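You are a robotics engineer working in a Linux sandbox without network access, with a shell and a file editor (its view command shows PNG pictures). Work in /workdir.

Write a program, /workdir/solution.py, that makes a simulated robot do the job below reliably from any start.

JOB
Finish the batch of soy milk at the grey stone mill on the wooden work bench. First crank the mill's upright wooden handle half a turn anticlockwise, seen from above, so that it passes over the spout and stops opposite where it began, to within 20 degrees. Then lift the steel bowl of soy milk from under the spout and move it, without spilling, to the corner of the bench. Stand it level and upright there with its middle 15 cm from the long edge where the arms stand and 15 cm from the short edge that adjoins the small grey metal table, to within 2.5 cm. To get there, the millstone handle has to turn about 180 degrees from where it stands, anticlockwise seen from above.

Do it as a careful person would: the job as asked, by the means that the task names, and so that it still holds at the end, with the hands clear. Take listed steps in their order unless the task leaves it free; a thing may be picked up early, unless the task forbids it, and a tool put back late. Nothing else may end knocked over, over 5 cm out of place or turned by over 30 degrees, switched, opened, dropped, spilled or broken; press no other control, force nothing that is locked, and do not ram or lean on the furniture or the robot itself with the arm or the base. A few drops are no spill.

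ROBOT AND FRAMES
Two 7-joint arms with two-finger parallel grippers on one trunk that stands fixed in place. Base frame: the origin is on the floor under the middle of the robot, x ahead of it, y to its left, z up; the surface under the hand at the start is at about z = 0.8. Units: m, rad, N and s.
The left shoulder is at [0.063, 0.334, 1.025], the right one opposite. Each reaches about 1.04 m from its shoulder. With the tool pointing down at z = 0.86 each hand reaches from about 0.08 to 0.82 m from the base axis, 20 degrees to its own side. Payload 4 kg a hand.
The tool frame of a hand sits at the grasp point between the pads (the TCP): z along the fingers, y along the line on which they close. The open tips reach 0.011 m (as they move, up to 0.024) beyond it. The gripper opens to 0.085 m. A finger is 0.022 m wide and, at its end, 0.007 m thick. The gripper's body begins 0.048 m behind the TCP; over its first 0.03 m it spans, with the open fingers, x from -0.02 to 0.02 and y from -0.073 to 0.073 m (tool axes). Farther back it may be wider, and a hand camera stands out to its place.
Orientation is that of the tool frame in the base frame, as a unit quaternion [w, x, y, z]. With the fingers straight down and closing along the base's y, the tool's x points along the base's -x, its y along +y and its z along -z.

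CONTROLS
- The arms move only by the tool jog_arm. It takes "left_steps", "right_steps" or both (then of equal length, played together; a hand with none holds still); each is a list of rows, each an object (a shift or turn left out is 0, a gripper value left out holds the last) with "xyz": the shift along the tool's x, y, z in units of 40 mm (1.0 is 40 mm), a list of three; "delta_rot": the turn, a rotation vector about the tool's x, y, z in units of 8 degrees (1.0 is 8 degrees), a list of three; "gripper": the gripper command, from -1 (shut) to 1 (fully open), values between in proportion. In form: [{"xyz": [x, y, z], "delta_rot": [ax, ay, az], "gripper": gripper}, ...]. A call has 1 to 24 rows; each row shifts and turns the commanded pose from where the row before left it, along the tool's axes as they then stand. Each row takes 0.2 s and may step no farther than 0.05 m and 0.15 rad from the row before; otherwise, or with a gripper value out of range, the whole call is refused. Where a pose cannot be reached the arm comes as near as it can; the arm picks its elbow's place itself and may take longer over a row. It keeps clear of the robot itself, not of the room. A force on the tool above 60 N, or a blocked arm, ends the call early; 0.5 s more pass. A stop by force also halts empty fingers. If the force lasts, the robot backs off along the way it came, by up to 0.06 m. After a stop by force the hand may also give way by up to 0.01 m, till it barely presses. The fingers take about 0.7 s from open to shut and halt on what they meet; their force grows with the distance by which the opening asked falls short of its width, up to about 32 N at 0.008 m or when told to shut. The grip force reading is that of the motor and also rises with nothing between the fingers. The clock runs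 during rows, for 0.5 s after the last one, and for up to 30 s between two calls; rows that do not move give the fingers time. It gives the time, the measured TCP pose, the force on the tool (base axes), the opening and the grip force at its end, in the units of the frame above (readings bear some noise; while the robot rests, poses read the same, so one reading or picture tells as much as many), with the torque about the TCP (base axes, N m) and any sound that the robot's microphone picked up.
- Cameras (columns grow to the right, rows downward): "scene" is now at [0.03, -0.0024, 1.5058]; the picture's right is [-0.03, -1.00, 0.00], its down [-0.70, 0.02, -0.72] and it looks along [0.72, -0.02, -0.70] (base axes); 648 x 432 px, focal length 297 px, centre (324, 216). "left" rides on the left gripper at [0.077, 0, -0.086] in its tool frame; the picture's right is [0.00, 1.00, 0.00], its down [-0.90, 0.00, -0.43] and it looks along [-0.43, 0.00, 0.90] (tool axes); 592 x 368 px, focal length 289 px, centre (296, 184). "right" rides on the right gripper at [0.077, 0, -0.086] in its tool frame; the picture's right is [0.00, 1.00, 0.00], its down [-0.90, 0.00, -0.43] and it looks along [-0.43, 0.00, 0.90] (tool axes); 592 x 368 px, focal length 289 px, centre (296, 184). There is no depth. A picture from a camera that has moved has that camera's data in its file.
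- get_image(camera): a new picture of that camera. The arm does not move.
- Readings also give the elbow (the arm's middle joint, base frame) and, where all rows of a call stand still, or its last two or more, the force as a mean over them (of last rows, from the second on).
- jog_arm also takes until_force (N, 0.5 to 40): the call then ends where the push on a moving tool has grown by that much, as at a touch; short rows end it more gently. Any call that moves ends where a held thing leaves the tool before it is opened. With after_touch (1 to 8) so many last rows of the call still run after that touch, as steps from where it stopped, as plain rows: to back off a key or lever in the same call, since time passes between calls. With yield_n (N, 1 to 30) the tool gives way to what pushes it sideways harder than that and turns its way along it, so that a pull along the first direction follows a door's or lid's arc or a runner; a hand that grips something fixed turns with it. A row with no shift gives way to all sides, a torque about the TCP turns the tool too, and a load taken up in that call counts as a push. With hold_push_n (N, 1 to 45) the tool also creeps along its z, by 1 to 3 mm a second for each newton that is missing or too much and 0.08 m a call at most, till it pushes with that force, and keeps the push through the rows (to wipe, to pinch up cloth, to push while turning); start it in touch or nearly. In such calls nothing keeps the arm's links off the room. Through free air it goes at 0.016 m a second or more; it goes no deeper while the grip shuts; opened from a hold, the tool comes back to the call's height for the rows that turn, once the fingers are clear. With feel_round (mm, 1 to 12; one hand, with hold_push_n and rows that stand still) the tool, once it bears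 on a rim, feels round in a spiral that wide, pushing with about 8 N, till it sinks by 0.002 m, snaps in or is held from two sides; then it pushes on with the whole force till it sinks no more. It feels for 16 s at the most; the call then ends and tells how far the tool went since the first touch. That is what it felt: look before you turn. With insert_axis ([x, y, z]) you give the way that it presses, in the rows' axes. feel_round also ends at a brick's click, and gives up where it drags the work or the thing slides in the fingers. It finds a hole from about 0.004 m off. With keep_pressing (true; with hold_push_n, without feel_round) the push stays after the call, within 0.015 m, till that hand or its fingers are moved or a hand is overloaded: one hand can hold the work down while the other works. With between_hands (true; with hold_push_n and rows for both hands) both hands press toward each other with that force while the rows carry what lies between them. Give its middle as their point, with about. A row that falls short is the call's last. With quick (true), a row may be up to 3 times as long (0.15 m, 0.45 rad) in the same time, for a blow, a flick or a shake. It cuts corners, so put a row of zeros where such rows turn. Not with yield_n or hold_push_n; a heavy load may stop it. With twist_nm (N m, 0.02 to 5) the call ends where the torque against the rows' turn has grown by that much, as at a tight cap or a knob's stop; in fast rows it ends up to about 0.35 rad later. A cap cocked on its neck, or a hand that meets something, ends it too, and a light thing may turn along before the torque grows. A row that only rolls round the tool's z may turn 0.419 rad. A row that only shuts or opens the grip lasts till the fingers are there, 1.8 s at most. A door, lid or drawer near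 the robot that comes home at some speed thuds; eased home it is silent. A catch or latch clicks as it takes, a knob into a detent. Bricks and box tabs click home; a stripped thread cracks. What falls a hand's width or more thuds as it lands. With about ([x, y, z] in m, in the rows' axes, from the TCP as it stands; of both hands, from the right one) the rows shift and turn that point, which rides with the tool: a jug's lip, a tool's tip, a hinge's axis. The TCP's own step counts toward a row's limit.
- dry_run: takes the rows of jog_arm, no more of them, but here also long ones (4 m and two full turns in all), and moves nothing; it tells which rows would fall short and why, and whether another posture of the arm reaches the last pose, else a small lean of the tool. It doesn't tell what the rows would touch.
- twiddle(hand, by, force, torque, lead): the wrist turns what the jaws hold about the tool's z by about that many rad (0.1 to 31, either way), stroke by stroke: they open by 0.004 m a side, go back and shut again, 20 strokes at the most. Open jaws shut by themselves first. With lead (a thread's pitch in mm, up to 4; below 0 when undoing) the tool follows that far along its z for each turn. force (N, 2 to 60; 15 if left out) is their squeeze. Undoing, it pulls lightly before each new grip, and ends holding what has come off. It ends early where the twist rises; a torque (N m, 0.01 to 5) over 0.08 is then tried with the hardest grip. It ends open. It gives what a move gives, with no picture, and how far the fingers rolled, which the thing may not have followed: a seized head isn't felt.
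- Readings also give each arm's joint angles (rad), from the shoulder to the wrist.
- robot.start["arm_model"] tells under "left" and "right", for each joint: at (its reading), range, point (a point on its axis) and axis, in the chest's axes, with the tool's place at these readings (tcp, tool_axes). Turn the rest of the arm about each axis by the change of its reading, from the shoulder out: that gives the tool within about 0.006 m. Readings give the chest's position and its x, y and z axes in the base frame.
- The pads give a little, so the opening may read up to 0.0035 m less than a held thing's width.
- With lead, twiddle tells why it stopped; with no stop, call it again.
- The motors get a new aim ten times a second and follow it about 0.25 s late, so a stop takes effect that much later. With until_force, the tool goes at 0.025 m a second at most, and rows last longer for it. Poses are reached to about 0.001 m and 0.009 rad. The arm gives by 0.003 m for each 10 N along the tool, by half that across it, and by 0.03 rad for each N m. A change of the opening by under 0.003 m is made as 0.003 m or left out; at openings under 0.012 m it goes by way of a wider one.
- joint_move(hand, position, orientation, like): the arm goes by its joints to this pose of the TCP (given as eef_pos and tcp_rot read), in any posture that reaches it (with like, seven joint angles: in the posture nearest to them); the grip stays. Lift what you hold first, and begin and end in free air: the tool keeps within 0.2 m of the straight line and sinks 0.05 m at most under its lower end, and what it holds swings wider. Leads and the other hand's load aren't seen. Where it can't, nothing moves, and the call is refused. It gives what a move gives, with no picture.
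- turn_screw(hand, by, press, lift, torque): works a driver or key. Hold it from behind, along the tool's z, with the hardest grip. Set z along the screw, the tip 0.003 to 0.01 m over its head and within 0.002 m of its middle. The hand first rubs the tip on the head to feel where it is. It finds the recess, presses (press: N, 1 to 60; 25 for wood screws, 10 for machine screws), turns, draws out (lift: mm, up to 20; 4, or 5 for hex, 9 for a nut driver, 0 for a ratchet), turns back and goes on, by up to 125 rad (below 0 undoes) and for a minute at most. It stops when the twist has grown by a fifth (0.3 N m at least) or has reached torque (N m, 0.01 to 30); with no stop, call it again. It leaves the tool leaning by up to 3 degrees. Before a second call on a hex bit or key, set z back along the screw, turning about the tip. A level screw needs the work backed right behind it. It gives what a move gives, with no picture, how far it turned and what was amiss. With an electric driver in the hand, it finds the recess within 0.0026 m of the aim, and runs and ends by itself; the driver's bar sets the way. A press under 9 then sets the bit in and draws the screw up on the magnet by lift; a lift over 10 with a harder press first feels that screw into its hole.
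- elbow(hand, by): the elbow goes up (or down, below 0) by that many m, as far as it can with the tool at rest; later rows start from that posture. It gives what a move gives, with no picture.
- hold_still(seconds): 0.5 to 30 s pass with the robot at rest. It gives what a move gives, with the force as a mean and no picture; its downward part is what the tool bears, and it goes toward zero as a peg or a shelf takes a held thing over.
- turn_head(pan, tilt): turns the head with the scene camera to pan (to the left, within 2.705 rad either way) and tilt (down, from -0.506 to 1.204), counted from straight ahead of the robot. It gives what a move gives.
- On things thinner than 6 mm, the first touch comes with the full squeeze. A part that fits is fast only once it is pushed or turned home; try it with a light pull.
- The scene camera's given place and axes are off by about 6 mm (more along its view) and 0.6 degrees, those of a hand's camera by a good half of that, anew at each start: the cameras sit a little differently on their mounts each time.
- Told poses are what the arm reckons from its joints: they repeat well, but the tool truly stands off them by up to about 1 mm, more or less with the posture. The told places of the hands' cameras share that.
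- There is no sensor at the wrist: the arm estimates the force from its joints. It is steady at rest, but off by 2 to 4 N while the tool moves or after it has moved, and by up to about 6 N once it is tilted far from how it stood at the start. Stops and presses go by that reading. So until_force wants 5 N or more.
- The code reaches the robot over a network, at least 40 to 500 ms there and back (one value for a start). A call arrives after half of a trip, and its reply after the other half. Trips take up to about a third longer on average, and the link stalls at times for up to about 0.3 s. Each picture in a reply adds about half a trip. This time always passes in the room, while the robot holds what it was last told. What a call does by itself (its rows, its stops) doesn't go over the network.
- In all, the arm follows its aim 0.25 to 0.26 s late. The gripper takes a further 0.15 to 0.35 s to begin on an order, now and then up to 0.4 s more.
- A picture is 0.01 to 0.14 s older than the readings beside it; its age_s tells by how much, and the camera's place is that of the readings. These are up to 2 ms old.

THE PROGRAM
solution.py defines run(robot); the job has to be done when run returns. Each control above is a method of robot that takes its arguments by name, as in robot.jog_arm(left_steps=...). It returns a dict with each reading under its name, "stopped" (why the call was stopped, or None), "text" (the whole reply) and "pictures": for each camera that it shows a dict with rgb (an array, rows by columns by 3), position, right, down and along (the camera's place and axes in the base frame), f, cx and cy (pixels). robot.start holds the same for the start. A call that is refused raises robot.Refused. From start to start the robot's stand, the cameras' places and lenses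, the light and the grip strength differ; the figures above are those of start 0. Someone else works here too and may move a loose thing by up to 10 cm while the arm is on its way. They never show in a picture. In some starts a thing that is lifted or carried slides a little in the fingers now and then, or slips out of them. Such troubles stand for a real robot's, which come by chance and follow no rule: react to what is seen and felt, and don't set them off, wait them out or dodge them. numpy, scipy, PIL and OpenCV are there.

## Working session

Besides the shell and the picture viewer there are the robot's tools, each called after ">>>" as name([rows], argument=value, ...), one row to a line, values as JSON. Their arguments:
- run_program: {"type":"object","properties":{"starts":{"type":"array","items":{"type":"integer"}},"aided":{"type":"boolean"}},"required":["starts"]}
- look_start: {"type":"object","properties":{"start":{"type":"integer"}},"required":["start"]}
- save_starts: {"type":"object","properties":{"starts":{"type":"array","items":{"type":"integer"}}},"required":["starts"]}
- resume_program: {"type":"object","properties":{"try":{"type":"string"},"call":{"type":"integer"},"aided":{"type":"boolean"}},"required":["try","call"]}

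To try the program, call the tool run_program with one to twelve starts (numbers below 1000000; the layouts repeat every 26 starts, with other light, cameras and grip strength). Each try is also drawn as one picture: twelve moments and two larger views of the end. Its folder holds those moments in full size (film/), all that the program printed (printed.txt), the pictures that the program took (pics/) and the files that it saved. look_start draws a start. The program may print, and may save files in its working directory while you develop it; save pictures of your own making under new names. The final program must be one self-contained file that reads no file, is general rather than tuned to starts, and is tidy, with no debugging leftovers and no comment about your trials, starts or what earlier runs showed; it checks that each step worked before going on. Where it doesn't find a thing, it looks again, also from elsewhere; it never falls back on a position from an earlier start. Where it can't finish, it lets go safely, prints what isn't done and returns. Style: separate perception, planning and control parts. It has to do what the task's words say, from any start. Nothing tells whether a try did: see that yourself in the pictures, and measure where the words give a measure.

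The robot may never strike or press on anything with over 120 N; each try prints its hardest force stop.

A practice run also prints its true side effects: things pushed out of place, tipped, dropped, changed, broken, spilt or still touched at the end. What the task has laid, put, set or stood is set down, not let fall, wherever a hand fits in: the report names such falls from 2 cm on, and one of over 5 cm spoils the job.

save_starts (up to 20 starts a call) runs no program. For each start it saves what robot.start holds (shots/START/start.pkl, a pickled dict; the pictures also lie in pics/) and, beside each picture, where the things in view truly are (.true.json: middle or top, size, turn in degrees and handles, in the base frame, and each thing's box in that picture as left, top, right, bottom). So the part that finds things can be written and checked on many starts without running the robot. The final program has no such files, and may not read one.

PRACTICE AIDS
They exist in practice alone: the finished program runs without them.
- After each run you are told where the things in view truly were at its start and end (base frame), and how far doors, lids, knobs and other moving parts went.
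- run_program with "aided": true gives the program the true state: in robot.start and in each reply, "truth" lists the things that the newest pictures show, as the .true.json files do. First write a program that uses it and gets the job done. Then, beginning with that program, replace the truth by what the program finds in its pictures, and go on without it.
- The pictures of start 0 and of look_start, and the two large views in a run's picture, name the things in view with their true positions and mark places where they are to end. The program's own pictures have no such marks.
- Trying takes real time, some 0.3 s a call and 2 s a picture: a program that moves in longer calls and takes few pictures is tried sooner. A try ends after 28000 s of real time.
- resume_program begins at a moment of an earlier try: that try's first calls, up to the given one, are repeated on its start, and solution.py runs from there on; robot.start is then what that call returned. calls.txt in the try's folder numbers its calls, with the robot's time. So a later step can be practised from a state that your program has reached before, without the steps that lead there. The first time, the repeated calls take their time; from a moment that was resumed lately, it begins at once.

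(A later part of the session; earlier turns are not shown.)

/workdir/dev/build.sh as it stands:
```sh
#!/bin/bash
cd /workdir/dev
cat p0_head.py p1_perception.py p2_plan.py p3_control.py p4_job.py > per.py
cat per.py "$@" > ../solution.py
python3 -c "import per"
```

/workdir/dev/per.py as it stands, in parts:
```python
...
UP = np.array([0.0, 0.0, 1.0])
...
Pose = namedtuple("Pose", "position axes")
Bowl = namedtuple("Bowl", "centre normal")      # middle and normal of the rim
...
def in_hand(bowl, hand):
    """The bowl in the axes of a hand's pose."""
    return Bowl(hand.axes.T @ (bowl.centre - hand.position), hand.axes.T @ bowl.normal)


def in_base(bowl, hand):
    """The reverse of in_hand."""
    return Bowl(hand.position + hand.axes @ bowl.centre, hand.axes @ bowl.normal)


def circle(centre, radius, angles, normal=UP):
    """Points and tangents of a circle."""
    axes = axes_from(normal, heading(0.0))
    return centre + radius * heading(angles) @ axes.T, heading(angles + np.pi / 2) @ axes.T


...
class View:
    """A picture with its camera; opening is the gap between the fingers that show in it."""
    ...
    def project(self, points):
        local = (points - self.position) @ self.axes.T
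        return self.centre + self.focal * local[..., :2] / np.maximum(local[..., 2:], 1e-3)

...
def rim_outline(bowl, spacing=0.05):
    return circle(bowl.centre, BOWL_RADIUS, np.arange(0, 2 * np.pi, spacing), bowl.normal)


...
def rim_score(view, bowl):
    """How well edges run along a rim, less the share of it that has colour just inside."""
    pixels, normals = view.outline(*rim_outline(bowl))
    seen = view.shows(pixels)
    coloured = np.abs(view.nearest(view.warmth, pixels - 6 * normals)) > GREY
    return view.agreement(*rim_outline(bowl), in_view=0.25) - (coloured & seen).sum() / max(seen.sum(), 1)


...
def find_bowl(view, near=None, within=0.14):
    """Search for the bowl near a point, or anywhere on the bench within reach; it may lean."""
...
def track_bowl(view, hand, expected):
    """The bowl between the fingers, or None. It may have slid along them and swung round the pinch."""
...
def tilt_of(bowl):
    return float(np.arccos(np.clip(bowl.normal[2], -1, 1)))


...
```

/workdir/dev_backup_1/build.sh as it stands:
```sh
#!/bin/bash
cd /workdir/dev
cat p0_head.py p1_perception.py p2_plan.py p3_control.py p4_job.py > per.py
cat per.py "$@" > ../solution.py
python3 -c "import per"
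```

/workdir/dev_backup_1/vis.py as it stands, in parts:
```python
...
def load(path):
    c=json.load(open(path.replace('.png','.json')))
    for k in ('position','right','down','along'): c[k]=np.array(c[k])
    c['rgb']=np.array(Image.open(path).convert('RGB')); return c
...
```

>>> run_program(starts=[0,1,2,3,4,5], aided=true)

```text
start 0: the program ran to its end; ended at 142 s after 87 calls; force stops 0; side effects: none; picture: runs/014_start0/film.png
truly, at the start (base frame, m): millstone handle middle [0.925, -0.205, 1.044], turned to 180.0 degrees (shut 0.0, open 360.0); steel noodle bowl middle [0.68, -0.21, 0.856], turned 90.0 degrees; hand vacuum power button middle [0.406, 0.1, 0.897], slid to -0.0 (shut 0.0, open 0.002); hand vacuum middle [0.486, 0.1, 0.821], turned -180.0 degrees
truly, at the end (base frame, m): millstone handle middle [0.925, -0.215, 1.044], turned to 356.2 degrees (shut 0.0, open 360.0); steel noodle bowl middle [0.394, -0.152, 0.84], turned 90.0 degrees; hand vacuum power button middle [0.406, 0.1, 0.897], slid to -0.0 (shut 0.0, open 0.002)
truly, parts that move: millstone handle turns from 0 (shut) to 360 (open) degrees: 180 at the start, 180 to 356.2 on the way, 356.2 at the end; hand vacuum power button slides from 0 (shut) to 2 (open) mm: -0 at the start, -0 to -0 on the way, -0 at the end; can crusher lever turns from 0 (shut) to 100 (open) degrees: -0 at the start, -0 to -0 on the way, -0 at the end; tofu press lever turns from 0 (shut) to 85 (open) degrees: -0 at the start, -0 to -0 on the way, -0 at the end
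scenario {'full': 1, 'blind': {'find_mill': [1, 2], 'find_handle': [1, 2, 4], 'find_bowl': [1, 2, 3]}}
handle turned by 177 degrees
bowl stands level, 6 mm from its place

start 1: the program ran to its end; ended at 151 s after 76 calls; force stops 0; side effects: none; picture: runs/014_start1/film.png
truly, at the start (base frame, m): millstone handle middle [0.925, -0.305, 1.044], turned to 180.0 degrees (shut 0.0, open 360.0); steel noodle bowl middle [0.68, -0.31, 0.856], turned 90.0 degrees; hand vacuum power button middle [0.406, 0.0, 0.897], slid to -0.0 (shut 0.0, open 0.002); hand vacuum middle [0.486, 0.0, 0.821], turned -180.0 degrees
truly, at the end (base frame, m): millstone handle middle [0.925, -0.314, 1.044], turned to 357.2 degrees (shut 0.0, open 360.0); steel noodle bowl middle [0.401, -0.253, 0.84], turned 90.0 degrees; hand vacuum power button middle [0.406, 0.0, 0.897], slid to -0.0 (shut 0.0, open 0.002)
truly, parts that move: millstone handle turns from 0 (shut) to 360 (open) degrees: 180 at the start, 180 to 357.2 on the way, 357.2 at the end; hand vacuum power button slides from 0 (shut) to 2 (open) mm: -0 at the start, -0 to -0 on the way, -0 at the end; can crusher lever turns from 0 (shut) to 100 (open) degrees: -0 at the start, -0 to -0 on the way, -0 at the end; tofu press lever turns from 0 (shut) to 85 (open) degrees: -0 at the start, -0 to -0 on the way, -0 at the end
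scenario {'full': 1, 'blind': {'find_mill': [1, 2], 'find_handle': [3, 4], 'find_corner': [1, 2, 3]}}
handle turned by 176 degrees
bowl stands level, 2 mm from its place

start 2: the program ran to its end; ended at 143 s after 75 calls; force stops 0; side effects: none; picture: runs/014_start2/film.png
truly, at the start (base frame, m): millstone handle middle [0.925, -0.255, 1.044], turned to 180.0 degrees (shut 0.0, open 360.0); steel noodle bowl middle [0.68, -0.26, 0.856], turned 90.0 degrees; hand vacuum power button middle [0.406, 0.05, 0.897], slid to -0.0 (shut 0.0, open 0.002); hand vacuum middle [0.486, 0.05, 0.821], turned -180.0 degrees
truly, at the end (base frame, m): millstone handle middle [0.925, -0.265, 1.044], turned to 355.8 degrees (shut 0.0, open 360.0); steel noodle bowl middle [0.403, -0.199, 0.84], turned 90.0 degrees; hand vacuum power button middle [0.406, 0.05, 0.897], slid to -0.0 (shut 0.0, open 0.002)
truly, parts that move: millstone handle turns from 0 (shut) to 360 (open) degrees: 180 at the start, 180 to 355.8 on the way, 355.8 at the end; hand vacuum power button slides from 0 (shut) to 2 (open) mm: -0 at the start, -0 to -0 on the way, -0 at the end; can crusher lever turns from 0 (shut) to 100 (open) degrees: -0 at the start, -0 to -0 on the way, -0 at the end; juice press lever turns from 0 (shut) to 85 (open) degrees: -0 at the start, -0 to -0 on the way, -0 at the end
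scenario {'full': 1, 'blind': {'find_mill': [1, 2], 'find_bowl': [1, 2, 3], 'find_corner': [1, 2, 3]}}
handle turned by 178 degrees
the bowl is not where it was seen
bowl stands level, 3 mm from its place

start 3: the program ran to its end; ended at 118 s after 66 calls; force stops 0; side effects: none; picture: runs/014_start3/film.png
truly, at the start (base frame, m): millstone handle middle [0.925, -0.205, 1.044], turned to 180.0 degrees (shut 0.0, open 360.0); steel noodle bowl middle [0.68, -0.21, 0.856], turned 90.0 degrees; hand vacuum power button middle [0.406, 0.1, 0.897], slid to -0.0 (shut 0.0, open 0.002)
truly, at the end (base frame, m): millstone handle middle [0.925, -0.214, 1.044], turned to 357.7 degrees (shut 0.0, open 360.0); steel noodle bowl middle [0.4, -0.152, 0.84], turned 90.0 degrees; hand vacuum power button middle [0.406, 0.1, 0.897], slid to -0.0 (shut 0.0, open 0.002)
truly, parts that move: millstone handle turns from 0 (shut) to 360 (open) degrees: 180 at the start, 180 to 357.7 on the way, 357.7 at the end; hand vacuum power button slides from 0 (shut) to 2 (open) mm: -0 at the start, -0 to -0 on the way, -0 at the end; can crusher lever turns from 0 (shut) to 100 (open) degrees: -0 at the start, -0 to -0 on the way, -0 at the end; tofu press lever turns from 0 (shut) to 85 (open) degrees: -0 at the start, -0 to -0 on the way, -0 at the end
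scenario {'full': 1, 'blind': {'find_mill': [1], 'find_corner': [1, 2], 'find_bowl': [1, 2]}}
handle turned by 177 degrees
bowl stands level, 5 mm from its place

start 4: the program ran to its end; ended at 128 s after 62 calls; force stops 0; side effects: none; picture: runs/014_start4/film.png
truly, at the start (base frame, m): millstone handle middle [0.925, -0.305, 1.044], turned to 180.0 degrees (shut 0.0, open 360.0); steel noodle bowl middle [0.68, -0.31, 0.856], turned 90.0 degrees; hand vacuum power button middle [0.406, 0.0, 0.897], slid to -0.0 (shut 0.0, open 0.002)
truly, at the end (base frame, m): millstone handle middle [0.925, -0.314, 1.044], turned to 354.8 degrees (shut 0.0, open 360.0); steel noodle bowl middle [0.409, -0.251, 0.84], turned 90.0 degrees; hand vacuum power button middle [0.406, 0.0, 0.897], slid to -0.0 (shut 0.0, open 0.002)
truly, parts that move: millstone handle turns from 0 (shut) to 360 (open) degrees: 180 at the start, 180 to 354.8 on the way, 354.8 at the end; hand vacuum power button slides from 0 (shut) to 2 (open) mm: -0 at the start, -0 to -0 on the way, -0 at the end; can crusher lever turns from 0 (shut) to 100 (open) degrees: -0 at the start, -0 to -0 on the way, -0 at the end; tofu press lever turns from 0 (shut) to 85 (open) degrees: -0 at the start, -0 to -0 on the way, -0 at the end
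scenario {'full': 1, 'blind': {'find_mill': [1], 'find_corner': [1], 'find_bowl': [1]}}
handle turned by 176 degrees
bowl stands level, 12 mm from its place

start 5: the program ran to its end; ended at 142 s after 83 calls; force stops 0; side effects: none; picture: runs/014_start5/film.png
truly, at the start (base frame, m): millstone handle middle [0.925, -0.255, 1.044], turned to 180.0 degrees (shut 0.0, open 360.0); steel noodle bowl middle [0.68, -0.26, 0.856], turned 90.0 degrees; hand vacuum power button middle [0.406, 0.05, 0.897], slid to -0.0 (shut 0.0, open 0.002); hand vacuum middle [0.486, 0.05, 0.821], turned -180.0 degrees
truly, at the end (base frame, m): millstone handle middle [0.925, -0.265, 1.044], turned to 356.2 degrees (shut 0.0, open 360.0); steel noodle bowl middle [0.4, -0.203, 0.84], turned 90.0 degrees; hand vacuum power button middle [0.406, 0.05, 0.897], slid to -0.0 (shut 0.0, open 0.002)
truly, parts that move: millstone handle turns from 0 (shut) to 360 (open) degrees: 180 at the start, 180 to 356.2 on the way, 356.2 at the end; hand vacuum power button slides from 0 (shut) to 2 (open) mm: -0 at the start, -0 to -0 on the way, -0 at the end; can crusher lever turns from 0 (shut) to 100 (open) degrees: -0 at the start, -0 to -0 on the way, -0 at the end; juice press lever turns from 0 (shut) to 85 (open) degrees: -0 at the start, -0 to -0 on the way, -0 at the end
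scenario {'full': 1, 'blind': {'find_mill': [1], 'find_corner': [1, 2], 'find_bowl': [1, 2]}}
handle turned by 177 degrees
the hold on the bowl is not sure; setting it down
bowl stands level, 1 mm from its place
```

```bash
cd /workdir/runs/014_start5 && cut -c1-260 log.txt | sed -n 28,70p
```

```text
28 jog_a ['locate_handle'] t=59.1 p=[0.6689, -0.1316, 1.2006] F=[-0.1, -1.5, -2.5] w=0.0853 q=[1.433, 0.548, 1.1, 1.95, -0.965, -0.567, 0.321] bowl=([0.68, -0.26, 0.856], 0, 90.0) h=356.2  
29 get_i ['locate_handle'] t=59.1 p=[0.6689, -0.1316, 1.2006] F=[-0.1, -1.5, -2.5] w=0.0853 q=[1.433, 0.548, 1.1, 1.95, -0.965, -0.567, 0.321] bowl=([0.68, -0.26, 0.856], 0, 90.0) h=356.2  
30 jog_a ['move_bowl'] t=61.0 p=[0.5691, -0.116, 1.2518] F=[-0.6, 0.3, -1.2] w=0.0853 q=[1.948, 0.344, 1.351, 2.04, -1.316, -0.707, 0.771] bowl=([0.68, -0.26, 0.856], 0, 90.0) h=356.2  
31 jog_a ['survey_bench'] t=61.8 p=[0.5695, -0.1163, 1.2522] F=[-0.1, -0.7, -1.8] w=0.0853 q=[1.944, 0.347, 1.349, 2.039, -1.318, -0.709, 0.77] bowl=([0.68, -0.26, 0.856], 0, 90.0) h=356.2  
32 joint ['survey_bench'] t=69.9 p=[0.3298, -0.2197, 1.2203] F=[0.2, 1.0, -0.7] w=0.0853 q=[-0.117, -0.019, -0.48, 1.316, -0.009, 1.838, 2.775] bowl=([0.68, -0.26, 0.856], 0, 90.0) h=356.2  
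33 get_i ['survey_bench'] t=69.9 p=[0.3298, -0.2197, 1.2203] F=[0.2, 1.0, -0.7] w=0.0853 q=[-0.117, -0.019, -0.48, 1.316, -0.009, 1.838, 2.775] bowl=([0.68, -0.26, 0.856], 0, 90.0) h=356.2  
34 jog_a ['survey_bench'] t=71.3 p=[0.3297, -0.1489, 1.1791] F=[-0.8, -0.7, -0.5] w=0.0853 q=[0.03, 0.059, -0.6, 1.384, 0.035, 1.712, 2.515] bowl=([0.68, -0.26, 0.856], 0, 90.0) h=356.2  
35 get_i ['survey_bench'] t=71.3 p=[0.3297, -0.1489, 1.1791] F=[-0.8, -0.7, -0.5] w=0.0853 q=[0.03, 0.059, -0.6, 1.384, 0.035, 1.712, 2.515] bowl=([0.68, -0.26, 0.856], 0, 90.0) h=356.2  
36 jog_a ['survey_bench'] t=72.9 p=[0.3906, -0.2397, 1.2403] F=[0.2, -0.8, -2.0] w=0.0853 q=[-0.215, 0.148, -0.604, 1.096, 0.087, 1.92, 2.786] bowl=([0.68, -0.26, 0.856], 0, 90.0) h=356.2  
37 get_i ['survey_bench'] t=72.9 p=[0.3906, -0.2397, 1.2403] F=[0.2, -0.8, -2.0] w=0.0853 q=[-0.215, 0.148, -0.604, 1.096, 0.087, 1.92, 2.786] bowl=([0.68, -0.26, 0.856], 0, 90.0) h=356.2  
38 jog_a ['pinch_bowl'] t=75.8 p=[0.3908, -0.2397, 1.2395] F=[-0.9, -0.6, -1.2] w=0.046 q=[-0.213, 0.154, -0.604, 1.093, 0.087, 1.925, 2.784] bowl=([0.68, -0.26, 0.856], 0, 90.0) h=356.2  
39 jog_a ['pinch_bowl'] t=79.0 p=[0.6458, -0.386, 0.9905] F=[-1.1, 0.9, -0.6] w=0.046 q=[-0.527, 0.744, -0.515, 1.098, -0.019, 1.299, 2.985] bowl=([0.68, -0.26, 0.856], 0, 90.0) h=356.2  
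40 get_i ['pinch_bowl'] t=79.0 p=[0.6458, -0.386, 0.9905] F=[-1.1, 0.9, -0.6] w=0.046 q=[-0.527, 0.744, -0.515, 1.098, -0.019, 1.299, 2.985] bowl=([0.68, -0.26, 0.856], 0, 90.0) h=356.2  
41 jog_a ['pinch_bowl'] t=80.9 p=[0.6527, -0.364, 0.9227] F=[-0.5, 1.2, -0.6] w=0.046 q=[-0.513, 0.819, -0.562, 1.206, 0.056, 1.129, 2.925] bowl=([0.68, -0.26, 0.856], 0, 90.0) h=356.2  
42 get_i ['pinch_bowl'] t=80.9 p=[0.6527, -0.364, 0.9227] F=[-0.5, 1.2, -0.6] w=0.046 q=[-0.513, 0.819, -0.562, 1.206, 0.056, 1.129, 2.925] bowl=([0.68, -0.26, 0.856], 0, 90.0) h=356.2  
43 jog_a ['pinch_bowl'] t=84.5 p=[0.6586, -0.3426, 0.867] F=[0.9, 0.7, -0.5] w=0.046 q=[-0.503, 0.901, -0.611, 1.271, 0.14, 0.997, 2.864] bowl=([0.68, -0.26, 0.856], 0, 90.0) h=356.2  
44 get_i ['pinch_bowl'] t=84.5 p=[0.6586, -0.3426, 0.867] F=[0.9, 0.7, -0.5] w=0.046 q=[-0.503, 0.901, -0.611, 1.271, 0.14, 0.997, 2.864] bowl=([0.68, -0.26, 0.856], 0, 90.0) h=356.2  
45 jog_a ['pinch_bowl'] t=86.4 p=[0.6585, -0.3424, 0.8679] F=[-0.3, 1.5, -0.2] w=0.0027 q=[-0.503, 0.899, -0.611, 1.269, 0.14, 0.998, 2.862] bowl=([0.679, -0.262, 0.856], 0, 90.0) h=356.2  
46 get_i ['carry_bowl'] t=86.4 p=[0.6585, -0.3424, 0.8679] F=[-0.3, 1.5, -0.2] w=0.0027 q=[-0.503, 0.899, -0.611, 1.269, 0.14, 0.998, 2.862] bowl=([0.679, -0.262, 0.856], 0, 90.0) h=356.2  
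47 jog_a ['carry_bowl'] t=88.9 p=[0.6591, -0.3429, 0.8927] F=[0.7, 2.1, -3.1] w=0.0027 q=[-0.51, 0.873, -0.627, 1.239, 0.131, 1.054, 2.866] bowl=([0.679, -0.262, 0.881], 0, 90.0) h=356.2  
48 get_i ['carry_bowl'] t=88.9 p=[0.6591, -0.3429, 0.8927] F=[0.7, 2.1, -3.1] w=0.0027 q=[-0.51, 0.873, -0.627, 1.239, 0.131, 1.054, 2.866] bowl=([0.679, -0.262, 0.881], 0, 90.0) h=356.2  
49 jog_a ['carry_bowl'] t=91.8 p=[0.5882, -0.3292, 0.8971] F=[-0.8, 0.7, -3.3] w=0.0027 q=[-0.616, 0.749, -0.709, 1.527, 0.14, 0.92, 2.817] bowl=([0.61, -0.247, 0.878], 1, 89.0) h=356.2  
50 get_i ['carry_bowl'] t=91.8 p=[0.5882, -0.3292, 0.8971] F=[-0.8, 0.7, -3.3] w=0.0027 q=[-0.616, 0.749, -0.709, 1.527, 0.14, 0.92, 2.817] bowl=([0.611, -0.246, 0.878], 1, 89.0) h=356.2  
51 jog_a ['lower_to_touch'] t=94.5 p=[0.588, -0.3287, 0.875] F=[-0.9, 1.5, -2.5] w=0.0027 q=[-0.611, 0.78, -0.698, 1.552, 0.155, 0.869, 2.819] bowl=([0.61, -0.246, 0.856], 1, 89.0) h=356.2 STOP stopped in row 8 (right hand): the force on the tool changed by as
52 jog_a ['lower_to_touch'] t=95.6 p=[0.5885, -0.3288, 0.8749] F=[-0.5, 0.6, -2.9] w=0.0027 q=[-0.609, 0.78, -0.698, 1.55, 0.159, 0.869, 2.815] bowl=([0.61, -0.246, 0.856], 1, 90.0) h=356.2 STOP stopped in row 2 (right hand): the force on the tool changed by a
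53 jog_a ['withdraw'] t=97.0 p=[0.588, -0.3285, 0.8752] F=[0.9, 0.9, -0.5] w=0.046 q=[-0.611, 0.778, -0.7, 1.553, 0.157, 0.867, 2.815] bowl=([0.611, -0.246, 0.856], 0, 90.0) h=356.2  
54 jog_a ['withdraw'] t=99.6 p=[0.5749, -0.3688, 0.9871] F=[1.0, 1.5, -0.7] w=0.046 q=[-0.73, 0.644, -0.778, 1.4, 0.096, 1.166, 2.869] bowl=([0.611, -0.246, 0.856], 0, 90.0) h=356.2  
55 jog_a ['move_bowl'] t=101.2 p=[0.5752, -0.3673, 1.1] F=[0.2, -0.2, -0.6] w=0.046 q=[-0.696, 0.576, -0.805, 1.124, 0.065, 1.482, 2.824] bowl=([0.611, -0.246, 0.856], 0, 90.0) h=356.2  
56 jog_a ['survey_bench'] t=102.6 p=[0.5753, -0.3674, 1.0998] F=[0.3, -0.2, -0.7] w=0.0848 q=[-0.696, 0.576, -0.805, 1.124, 0.065, 1.482, 2.824] bowl=([0.611, -0.246, 0.856], 0, 90.0) h=356.2  
57 jog_a ['survey_bench'] t=105.0 p=[0.3294, -0.2203, 1.2198] F=[1.1, -1.4, -0.5] w=0.0848 q=[-0.641, -0.019, -0.979, 1.311, -0.014, 1.834, 2.798] bowl=([0.611, -0.246, 0.856], 0, 90.0) h=356.2  
58 get_i ['survey_bench'] t=105.0 p=[0.3294, -0.2203, 1.2198] F=[1.1, -1.4, -0.5] w=0.0848 q=[-0.641, -0.019, -0.979, 1.311, -0.014, 1.834, 2.798] bowl=([0.611, -0.246, 0.856], 0, 90.0) h=356.2  
59 jog_a ['pinch_bowl'] t=108.0 p=[0.3299, -0.2201, 1.2197] F=[-0.2, -0.5, -0.4] w=0.046 q=[-0.639, -0.014, -0.981, 1.309, -0.014, 1.836, 2.794] bowl=([0.611, -0.246, 0.856], 0, 90.0) h=356.2  
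60 jog_a ['pinch_bowl'] t=111.2 p=[0.5757, -0.3733, 0.9899] F=[-0.3, 1.6, -1.0] w=0.046 q=[-0.717, 0.635, -0.737, 1.386, 0.061, 1.178, 2.908] bowl=([0.611, -0.246, 0.856], 0, 90.0) h=356.2  
61 get_i ['pinch_bowl'] t=111.2 p=[0.5757, -0.3733, 0.9899] F=[-0.3, 1.6, -1.0] w=0.046 q=[-0.717, 0.635, -0.737, 1.386, 0.061, 1.178, 2.908] bowl=([0.611, -0.246, 0.856], 0, 90.0) h=356.2  
62 jog_a ['pinch_bowl'] t=113.1 p=[0.5832, -0.3493, 0.9233] F=[0.5, 1.1, -0.9] w=0.046 q=[-0.658, 0.709, -0.71, 1.497, 0.105, 0.991, 2.871] bowl=([0.611, -0.246, 0.856], 0, 90.0) h=356.2  
63 get_i ['pinch_bowl'] t=113.1 p=[0.5832, -0.3493, 0.9233] F=[0.5, 1.1, -0.9] w=0.046 q=[-0.658, 0.709, -0.71, 1.497, 0.105, 0.991, 2.871] bowl=([0.611, -0.246, 0.856], 0, 90.0) h=356.2  
64 jog_a ['pinch_bowl'] t=116.8 p=[0.5909, -0.3298, 0.8674] F=[-0.1, 0.2, -0.2] w=0.046 q=[-0.599, 0.789, -0.675, 1.553, 0.145, 0.848, 2.838] bowl=([0.611, -0.246, 0.856], 0, 90.0) h=356.2  
65 get_i ['pinch_bowl'] t=116.8 p=[0.5909, -0.3298, 0.8674] F=[-0.1, 0.2, -0.2] w=0.046 q=[-0.599, 0.789, -0.675, 1.553, 0.145, 0.848, 2.838] bowl=([0.611, -0.246, 0.856], 0, 90.0) h=356.2  
66 jog_a ['pinch_bowl'] t=118.9 p=[0.5911, -0.3297, 0.8682] F=[-0.8, 1.7, 0.1] w=0.0027 q=[-0.599, 0.784, -0.675, 1.56, 0.147, 0.84, 2.836] bowl=([0.61, -0.248, 0.856], 0, 90.0) h=356.2  
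67 get_i ['carry_bowl'] t=118.9 p=[0.5911, -0.3297, 0.8682] F=[-0.8, 1.7, 0.1] w=0.0027 q=[-0.599, 0.784, -0.675, 1.56, 0.147, 0.84, 2.836] bowl=([0.61, -0.248, 0.856], 0, 90.0) h=356.2  
68 jog_a ['carry_bowl'] t=121.5 p=[0.5907, -0.3303, 0.8933] F=[0.1, 1.7, -3.6] w=0.0027 q=[-0.602, 0.749, -0.689, 1.525, 0.136, 0.911, 2.826] bowl=([0.609, -0.249, 0.88], 0, 90.0) h=356.2  
69 get_i ['carry_bowl'] t=121.5 p=[0.5907, -0.3303, 0.8933] F=[0.1, 1.7, -3.6] w=0.0027 q=[-0.602, 0.749, -0.689, 1.525, 0.136, 0.911, 2.826] bowl=([0.609, -0.249, 0.88], 0, 90.0) h=356.2  
70 jog_a ['carry_bowl'] t=124.3 p=[0.5205, -0.3152, 0.8938] F=[0.7, 1.5, -2.5] w=0.0027 q=[-0.735, 0.656, -0.808, 1.778, 0.145, 0.785, 2.789] bowl=([0.54, -0.233, 0.879], 1, 90.0) h=356.2  
```

View /workdir/runs/014_start5/film.png

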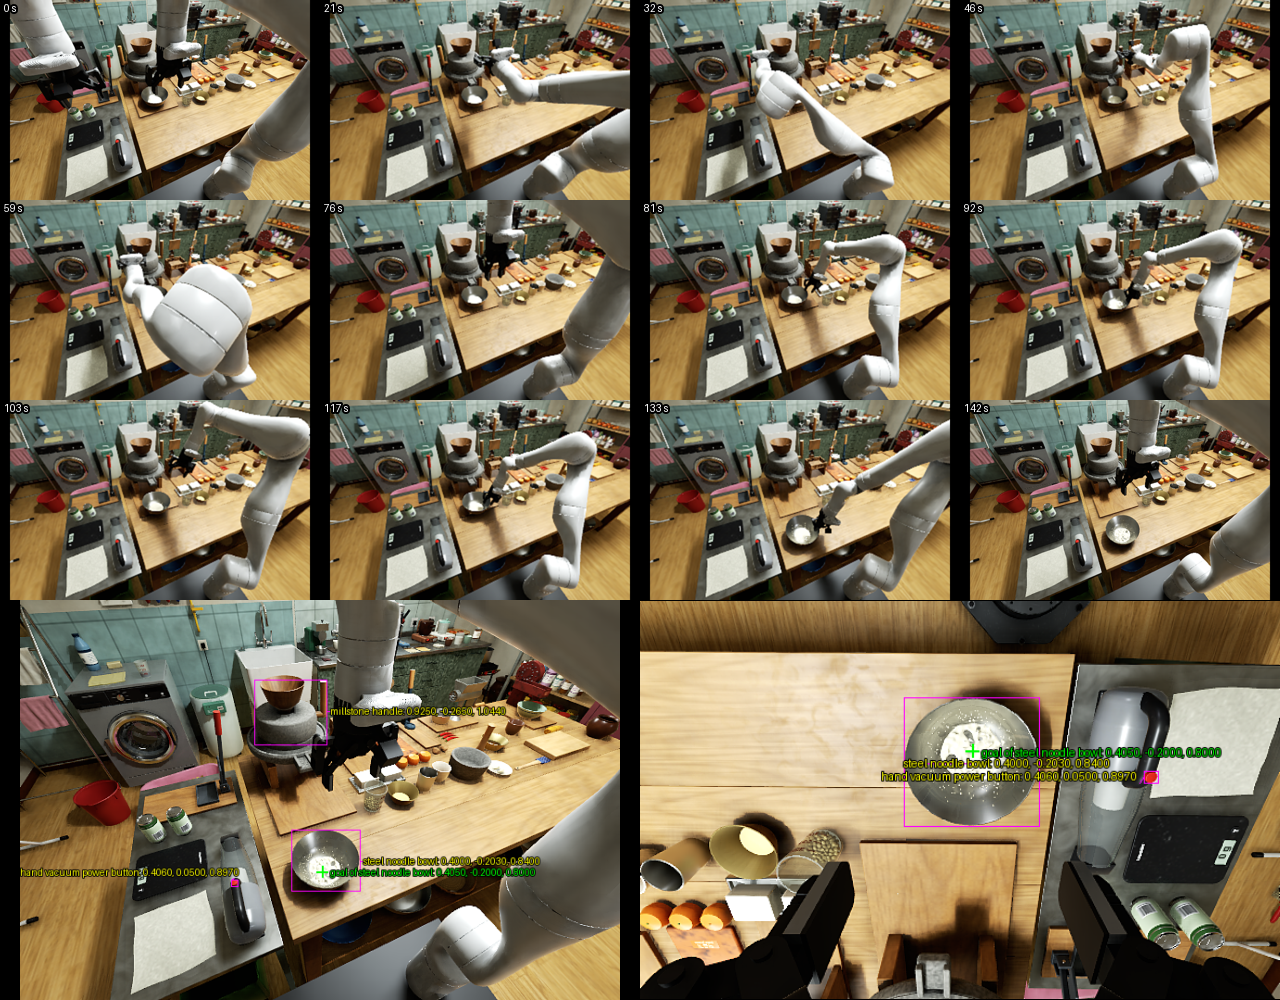

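```bash
cd /workdir/dev && cat test10.py; cat > test12.py <<'E'
import pickle,sys,numpy as np,cv2
from per import *
L=pickle.load(open(sys.argv[1]+'/log.pkl','rb'))
def pose(r):
    w,x,y,z=r['right_tcp_rot']; return Pose(np.array(r['right_eef_pos']),Rotation.from_quat([x,y,z,w]).as_matrix())
ims=[]
b=None
for i in map(int,sys.argv[2:]):
    e=L[i-1]; h=pose(e['read']); v=View(e['pic'],e['read']['right_width'])
    t=[t for t in e['truth'] if 'bowl' in t['name']][0]
    tb=Bowl(np.array(t['centre'])+0.0395*UP,UP)
    if b is None:
        s=track_bowl(v,h,tb); b=in_hand(s,h)
    else: s=track_bowl(v,h,in_base(b,h))
    print(i,'true',np.round(in_hand(tb,h).centre*1000,1),'seen',np.round(in_hand(s,h).centre*1000,1),'tilt',np.degrees(tilt_of(s)).round(1),t['tilt'],rim_score(v,s).round(2))
    im=cv2.resize(np.asarray(e['pic']['rgb']).copy(),None,fx=1.5,fy=1.5)
    for bb,c in ((s,(255,0,0)),(tb,(0,255,0))):
        for p in v.project(rim_outline(bb)[0])*1.5: cv2.circle(im,tuple(p.astype(int)),1,c,-1)
    ims.append(im)
cv2.imwrite('/tmp/t12.png',np.vstack(ims)[...,::-1])
E
python3 test12.py ../runs/014_start5 46 48 50
```

```text
from test7 import *
def nudges(L):
    first={};out={}
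    for e in L:
        for t in e['truth']:
            if t['name'] in('steel noodle bowl','millstone handle','bean millstone'): continue
            c=np.array(t['centre']); known=first.setdefault(t['name'],[])
            d=[np.linalg.norm(c-k) for k in known]
            if not d or min(d)>0.04: known.append(c)
            elif min(d)>0.0015: out[t['name']]=max(out.get(t['name'],0),round(min(d),4))
    return out
def do(d):
    L=pickle.load(open(d+'/log.pkl','rb')); out=[]
    n=nudges(L)
    if n: print(d,n)
    S=[e for e in L if e['name']=='get_image' and e['who'][0]=='survey_bench']
    py=[t for t in L[2]['truth'] if t['name']=='steel noodle bowl'][0]['centre'][1]; G=np.array([0.405,py+0.06])
    for e in (S[0],S[-1]):
        T=np.array(tb(e)['centre'])[:2]; v=View(e['pic'],0.085); b=find_bowl(v); g=goal_of(find_corner(v))[:2]
        out+=[*(g-G),*((g-b.centre[:2])-(G-T))]
    i=[i for i,e in enumerate(L) if e['who']==['carry_bowl'] and e['name']=='jog_arm']
    sh=np.array(tb(L[i[0]-1])['centre'])[:2]-[0.68,py] if i and abs(tb(L[i[0]-1])['centre'][1]-py)<.015 else np.zeros(2)
    return np.r_[out,sh]*1000
if __name__=='__main__':
  R=np.array(Pool(2).map(do,sorted(glob.glob('/workdir/runs/01[02]_*')+glob.glob('/workdir/runs/009_*'))))
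  np.set_printoptions(precision=1); print('goal err, D err | at end | closing shift'); print(R.mean(0),R.std(0),abs(R).max(0),sep='\n'); t=R[:,2:4]+R[:,8:]; print('relative total',t.mean(0),t.std(0))
46 true [ 5.5 87.2  3. ] seen [ 4.7 86.2  4. ] tilt 2.1 0 0.52
48 true [ 5.5 87.6  3.3] seen [ 3.3 85.9  5.5] tilt 1.2 0 0.53
50 true [ 4.4 87.8 11. ] seen [ 4.1 86.2 11.7] tilt 1.8 1 0.55
```

View /tmp/t12.png

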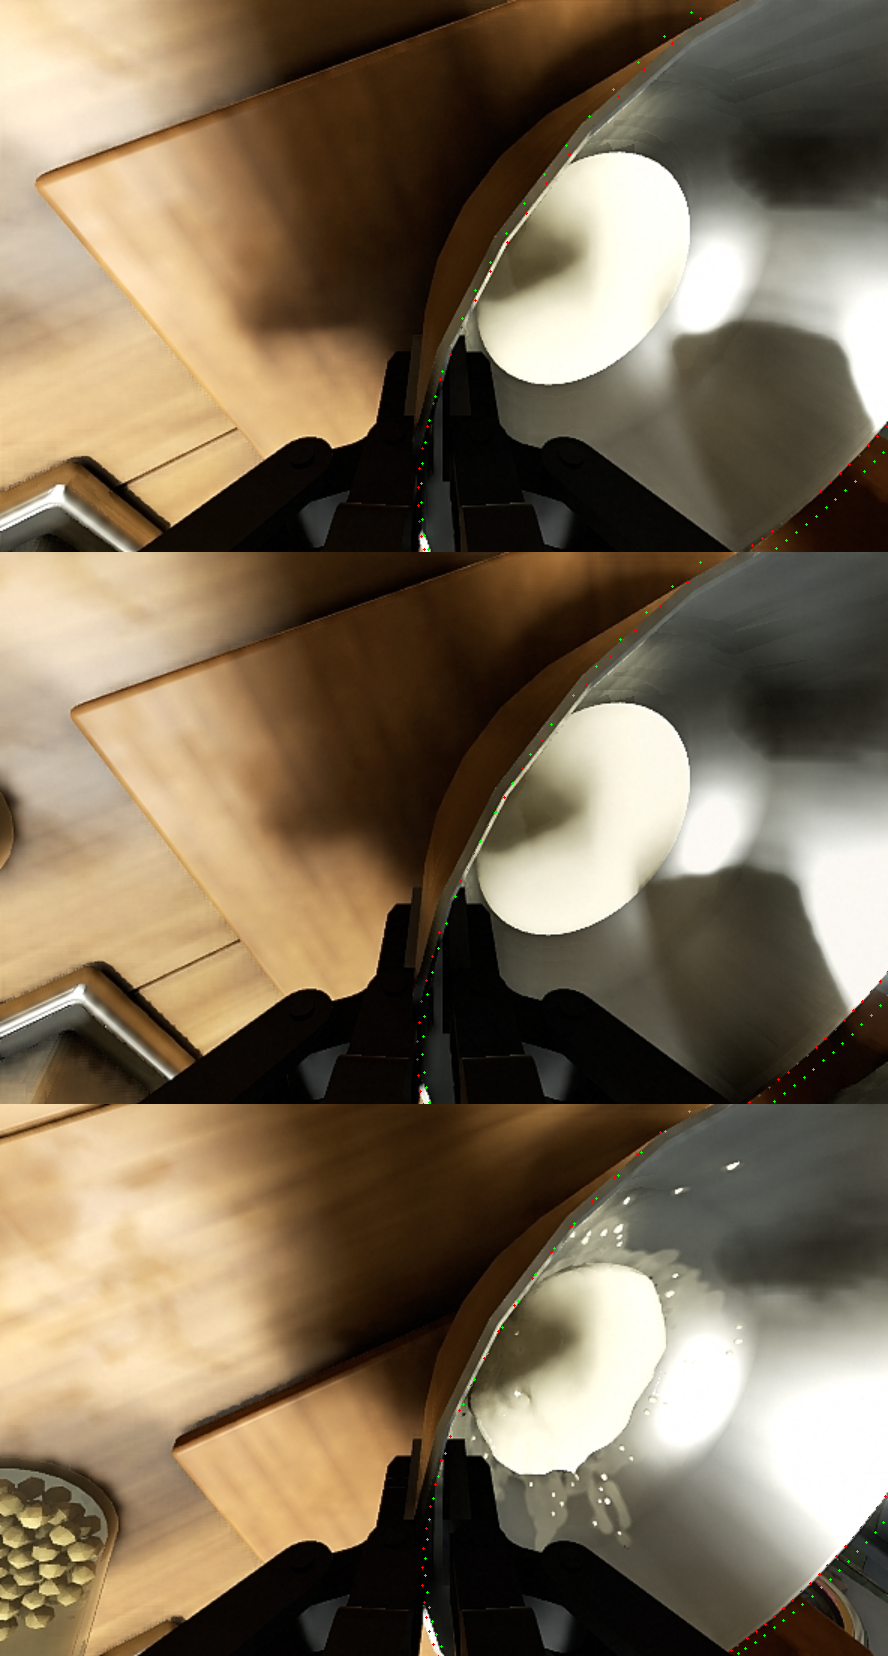

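```bash
cd /workdir/dev && cat > test13.py <<'E'
import pickle,sys,numpy as np,cv2
from per import *
L=pickle.load(open(sys.argv[1]+'/log.pkl','rb'))
def pose(r):
    w,x,y,z=r['right_tcp_rot']; return Pose(np.array(r['right_eef_pos']),Rotation.from_quat([x,y,z,w]).as_matrix())
def V(i): return View(L[i-1]['pic'],L[i-1]['read']['right_width'])
def H(i): return pose(L[i-1]['read'])
b=find_bowl(V(37)); print(b)
for i in (40,42):
    s=find_bowl(V(i),near=b.centre); print(s, np.degrees(tilt_of(s))); b=Bowl(s.centre,UP)
first=in_hand(track_bowl(V(46),H(46),b),H(46)); print('first',first)
for i in (48,50):
    s=track_bowl(V(i),H(i),in_base(first,H(i)))
    print(i, s and (in_hand(s,H(i)).centre-first.centre, np.degrees(tilt_of(s)), rim_score(V(i),s)))
print(L[48]['text']); print(L[48]['kw'])
E
python3 test13.py ../runs/014_start5
```

```text
Bowl(centre=array([ 0.68669613, -0.2615574 ,  0.88904089]), normal=array([-0.01229253, -0.00483352,  0.99991276]))
Bowl(centre=array([ 0.68619037, -0.26069193,  0.88757362]), normal=array([-1.56038468e-02, -6.42701582e-04,  9.99878046e-01])) 0.8948289887602182
Bowl(centre=array([ 0.68566345, -0.26080003,  0.88829172]), normal=array([-0.01203971, -0.00319403,  0.99992242])) 0.7137053281057094
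first Bowl(centre=array([-4.94794960e-05,  9.03590870e-02,  1.47637939e-02]), normal=array([ 0.04594861,  0.34234205, -0.9384512 ]))
48 (array([-0.00015731,  0.00285258,  0.0050269 ]), np.float64(3.924880159752786), np.float64(0.6915432647246483))
50 (array([0.00030714, 0.00372041, 0.01482293]), np.float64(5.65097945513688), np.float64(0.7578115883517846))
time: 91.8
left_eef_pos: [0.36, 0.3598, 1.2397]
left_tcp_rot: [0.0, 0.001, 1.0, 0.0]
left_ft_force: [0.3, 0.5, 0.9]
left_wrist_torque: [-0.12, 0.22, 0.33]
left_width: 0.0853
left_grip_force: 0.1
left_joint angles: [-1.292, 0.258, -1.614, 1.197, 0.278, 1.943, 2.922]
left_elbow: [0.076, 0.43, 1.4329]
right_eef_pos: [0.5882, -0.3292, 0.8971]
right_tcp_rot: [0.025, 0.156, 0.972, 0.176]
right_ft_force: [-0.8, 0.7, -3.3]
right_wrist_torque: [-0.26, -0.05, 0.07]
right_width: 0.0027
right_grip_force: 22.5
right_joint angles: [-0.616, 0.749, -0.709, 1.527, 0.14, 0.92, 2.817]
right_elbow: [0.287, -0.499, 1.3361]
right joints allow a turn about the tool's z of: [6.283, -0.873]
chest position: [-0.0, 0.0, 1.0249]
chest axes: [[1.0, 0.0, 0.0], [0.0, 1.0, 0.0], [0.0, 0.0, 1.0]]
head pan, tilt: [-0.396, 0.763]
{'right_steps': [{'xyz': [0.054088693269749306, -0.00427276338306175, -0.005631767315896319], 'delta_rot': [0.0006306884909769195, 0.00018161104732292648, 0.0013117457417328963]}, {'xyz': [0.15574034019662886, -0.012332884274809112, -0.01621099373140753], 'delta_rot': [0.0018159951329484187, 0.0005229281693680572, 0.0037770213294396745]}, {'xyz': [0.2385998574142292, -0.019027202689272993, -0.024814453970202363], 'delta_rot': [0.002782265960652078, 0.0008011724365897133, 0.005786732401917907]}, {'xyz': [0.2926704980463514, -0.023588614576655276, -0.030397578209984337], 'delta_rot': [0.0034129544516292684, 0.000982783483912534,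 0.007098478143650669]}, {'xyz': [0.3114328333113154, -0.02542656360762597, -0.03229365055586537], 'delta_rot': [0.0036319902658966063, 0.0010458563387363124, 0.00755404265887895]}, {'xyz': [0.29263019070150753, -0.024217190252717694, -0.03029117217342967], 'delta_rot': [0.0034129544516291826, 0.0009827834839125748, 0.007098478143650838]}, {'xyz': [0.23853801275481215, -0.019990223126668812, -0.02465138893530457], 'delta_rot': [0.0027822659606524355, 0.0008011724365896046, 0.005786732401918262]}, {'xyz': [0.1556858333463213, -0.013179732388824127, -0.016067540766330966], 'delta_rot': [0.001815995132948148, 0.0005229281693682048, 0.0037770213294391597]}, {'xyz': [0.05406710793149932, -0.004607201286901491, -0.005575086177148547], 'delta_rot': [0.0006306884909770255, 0.00018161104732291428, 0.0013117457417329715]}]}
```

```bash
cd /workdir/dev && ./build.sh && cd /workdir && python3 - <<'E'
import ast,re,collections
src=open('solution.py').read()
t=ast.parse(src)
names=collections.Counter(re.findall(r'[A-Za-z_]\w*',src))
for n in ast.walk(t):
    if isinstance(n,(ast.FunctionDef,ast.ClassDef)) and names[n.name]<2: print('unused def',n.name)
for n in t.body:
    if isinstance(n,ast.Assign):
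        for g in n.targets:
            if names[g.id]<2: print('unused const',g.id)
print(len(src.splitlines()), max(map(len,src.splitlines())))
E
python3 -m pyflakes solution.py 2>&1 | head; grep -n -i -E "start|trial|debug|truth|open\(" solution.py | head -30; tail -15 solution.py
```

```text
unused def wrap
842 108
python3.13: No module named pyflakes
198:        def misfit(trial, matches=matches):
199:            parts = [((view.project(outline(trial, view)[0]) - edge) * normals).sum(-1)[found]
201:            return np.concatenate(parts + [(trial - guess) / slack])
526:def carry_stops(start, way, side):
530:    centres = start + shares[:, None] * way
531:    centres[:, 2] = np.interp(shares, [0.5, 1.0], [start[2], BENCH_Z + BOWL_HEIGHT]) + LIFT
544:def between(start, end, step, turn, eased):
545:    """Poses on the straight way from start to end, at most step (m) and turn (rad) apart."""
546:    twist = Rotation.from_matrix(start.axes.T @ end.axes).as_rotvec()
547:    size = max(np.linalg.norm(end.position - start.position) / step, np.linalg.norm(twist) / turn)
552:    return [Pose(start.position + share * (end.position - start.position),
553:                 start.axes @ Rotation.from_rotvec(share * twist).as_matrix()) for share in shares]
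564:        self.reading = robot.start
826:            start = self.hand.pose
827:            if self.hand.move(at_height(start, lowest), step=0.004, until_force=5):
829:            if start.position[2] - self.hand.pose.position[2] < 0.003:
                return
            if start.position[2] - self.hand.pose.position[2] < 0.003:
                return


def run(robot):
    job = Job(robot)
    try:
        job.do()
    except (Unfinished, robot.Refused) as trouble:
        try:
            job.let_go()
        except robot.Refused as refusal:
            print(f"could not draw back: {refusal}")
        print(f"stopped: {trouble}; not done: {', '.join(job.to_do)}")
```

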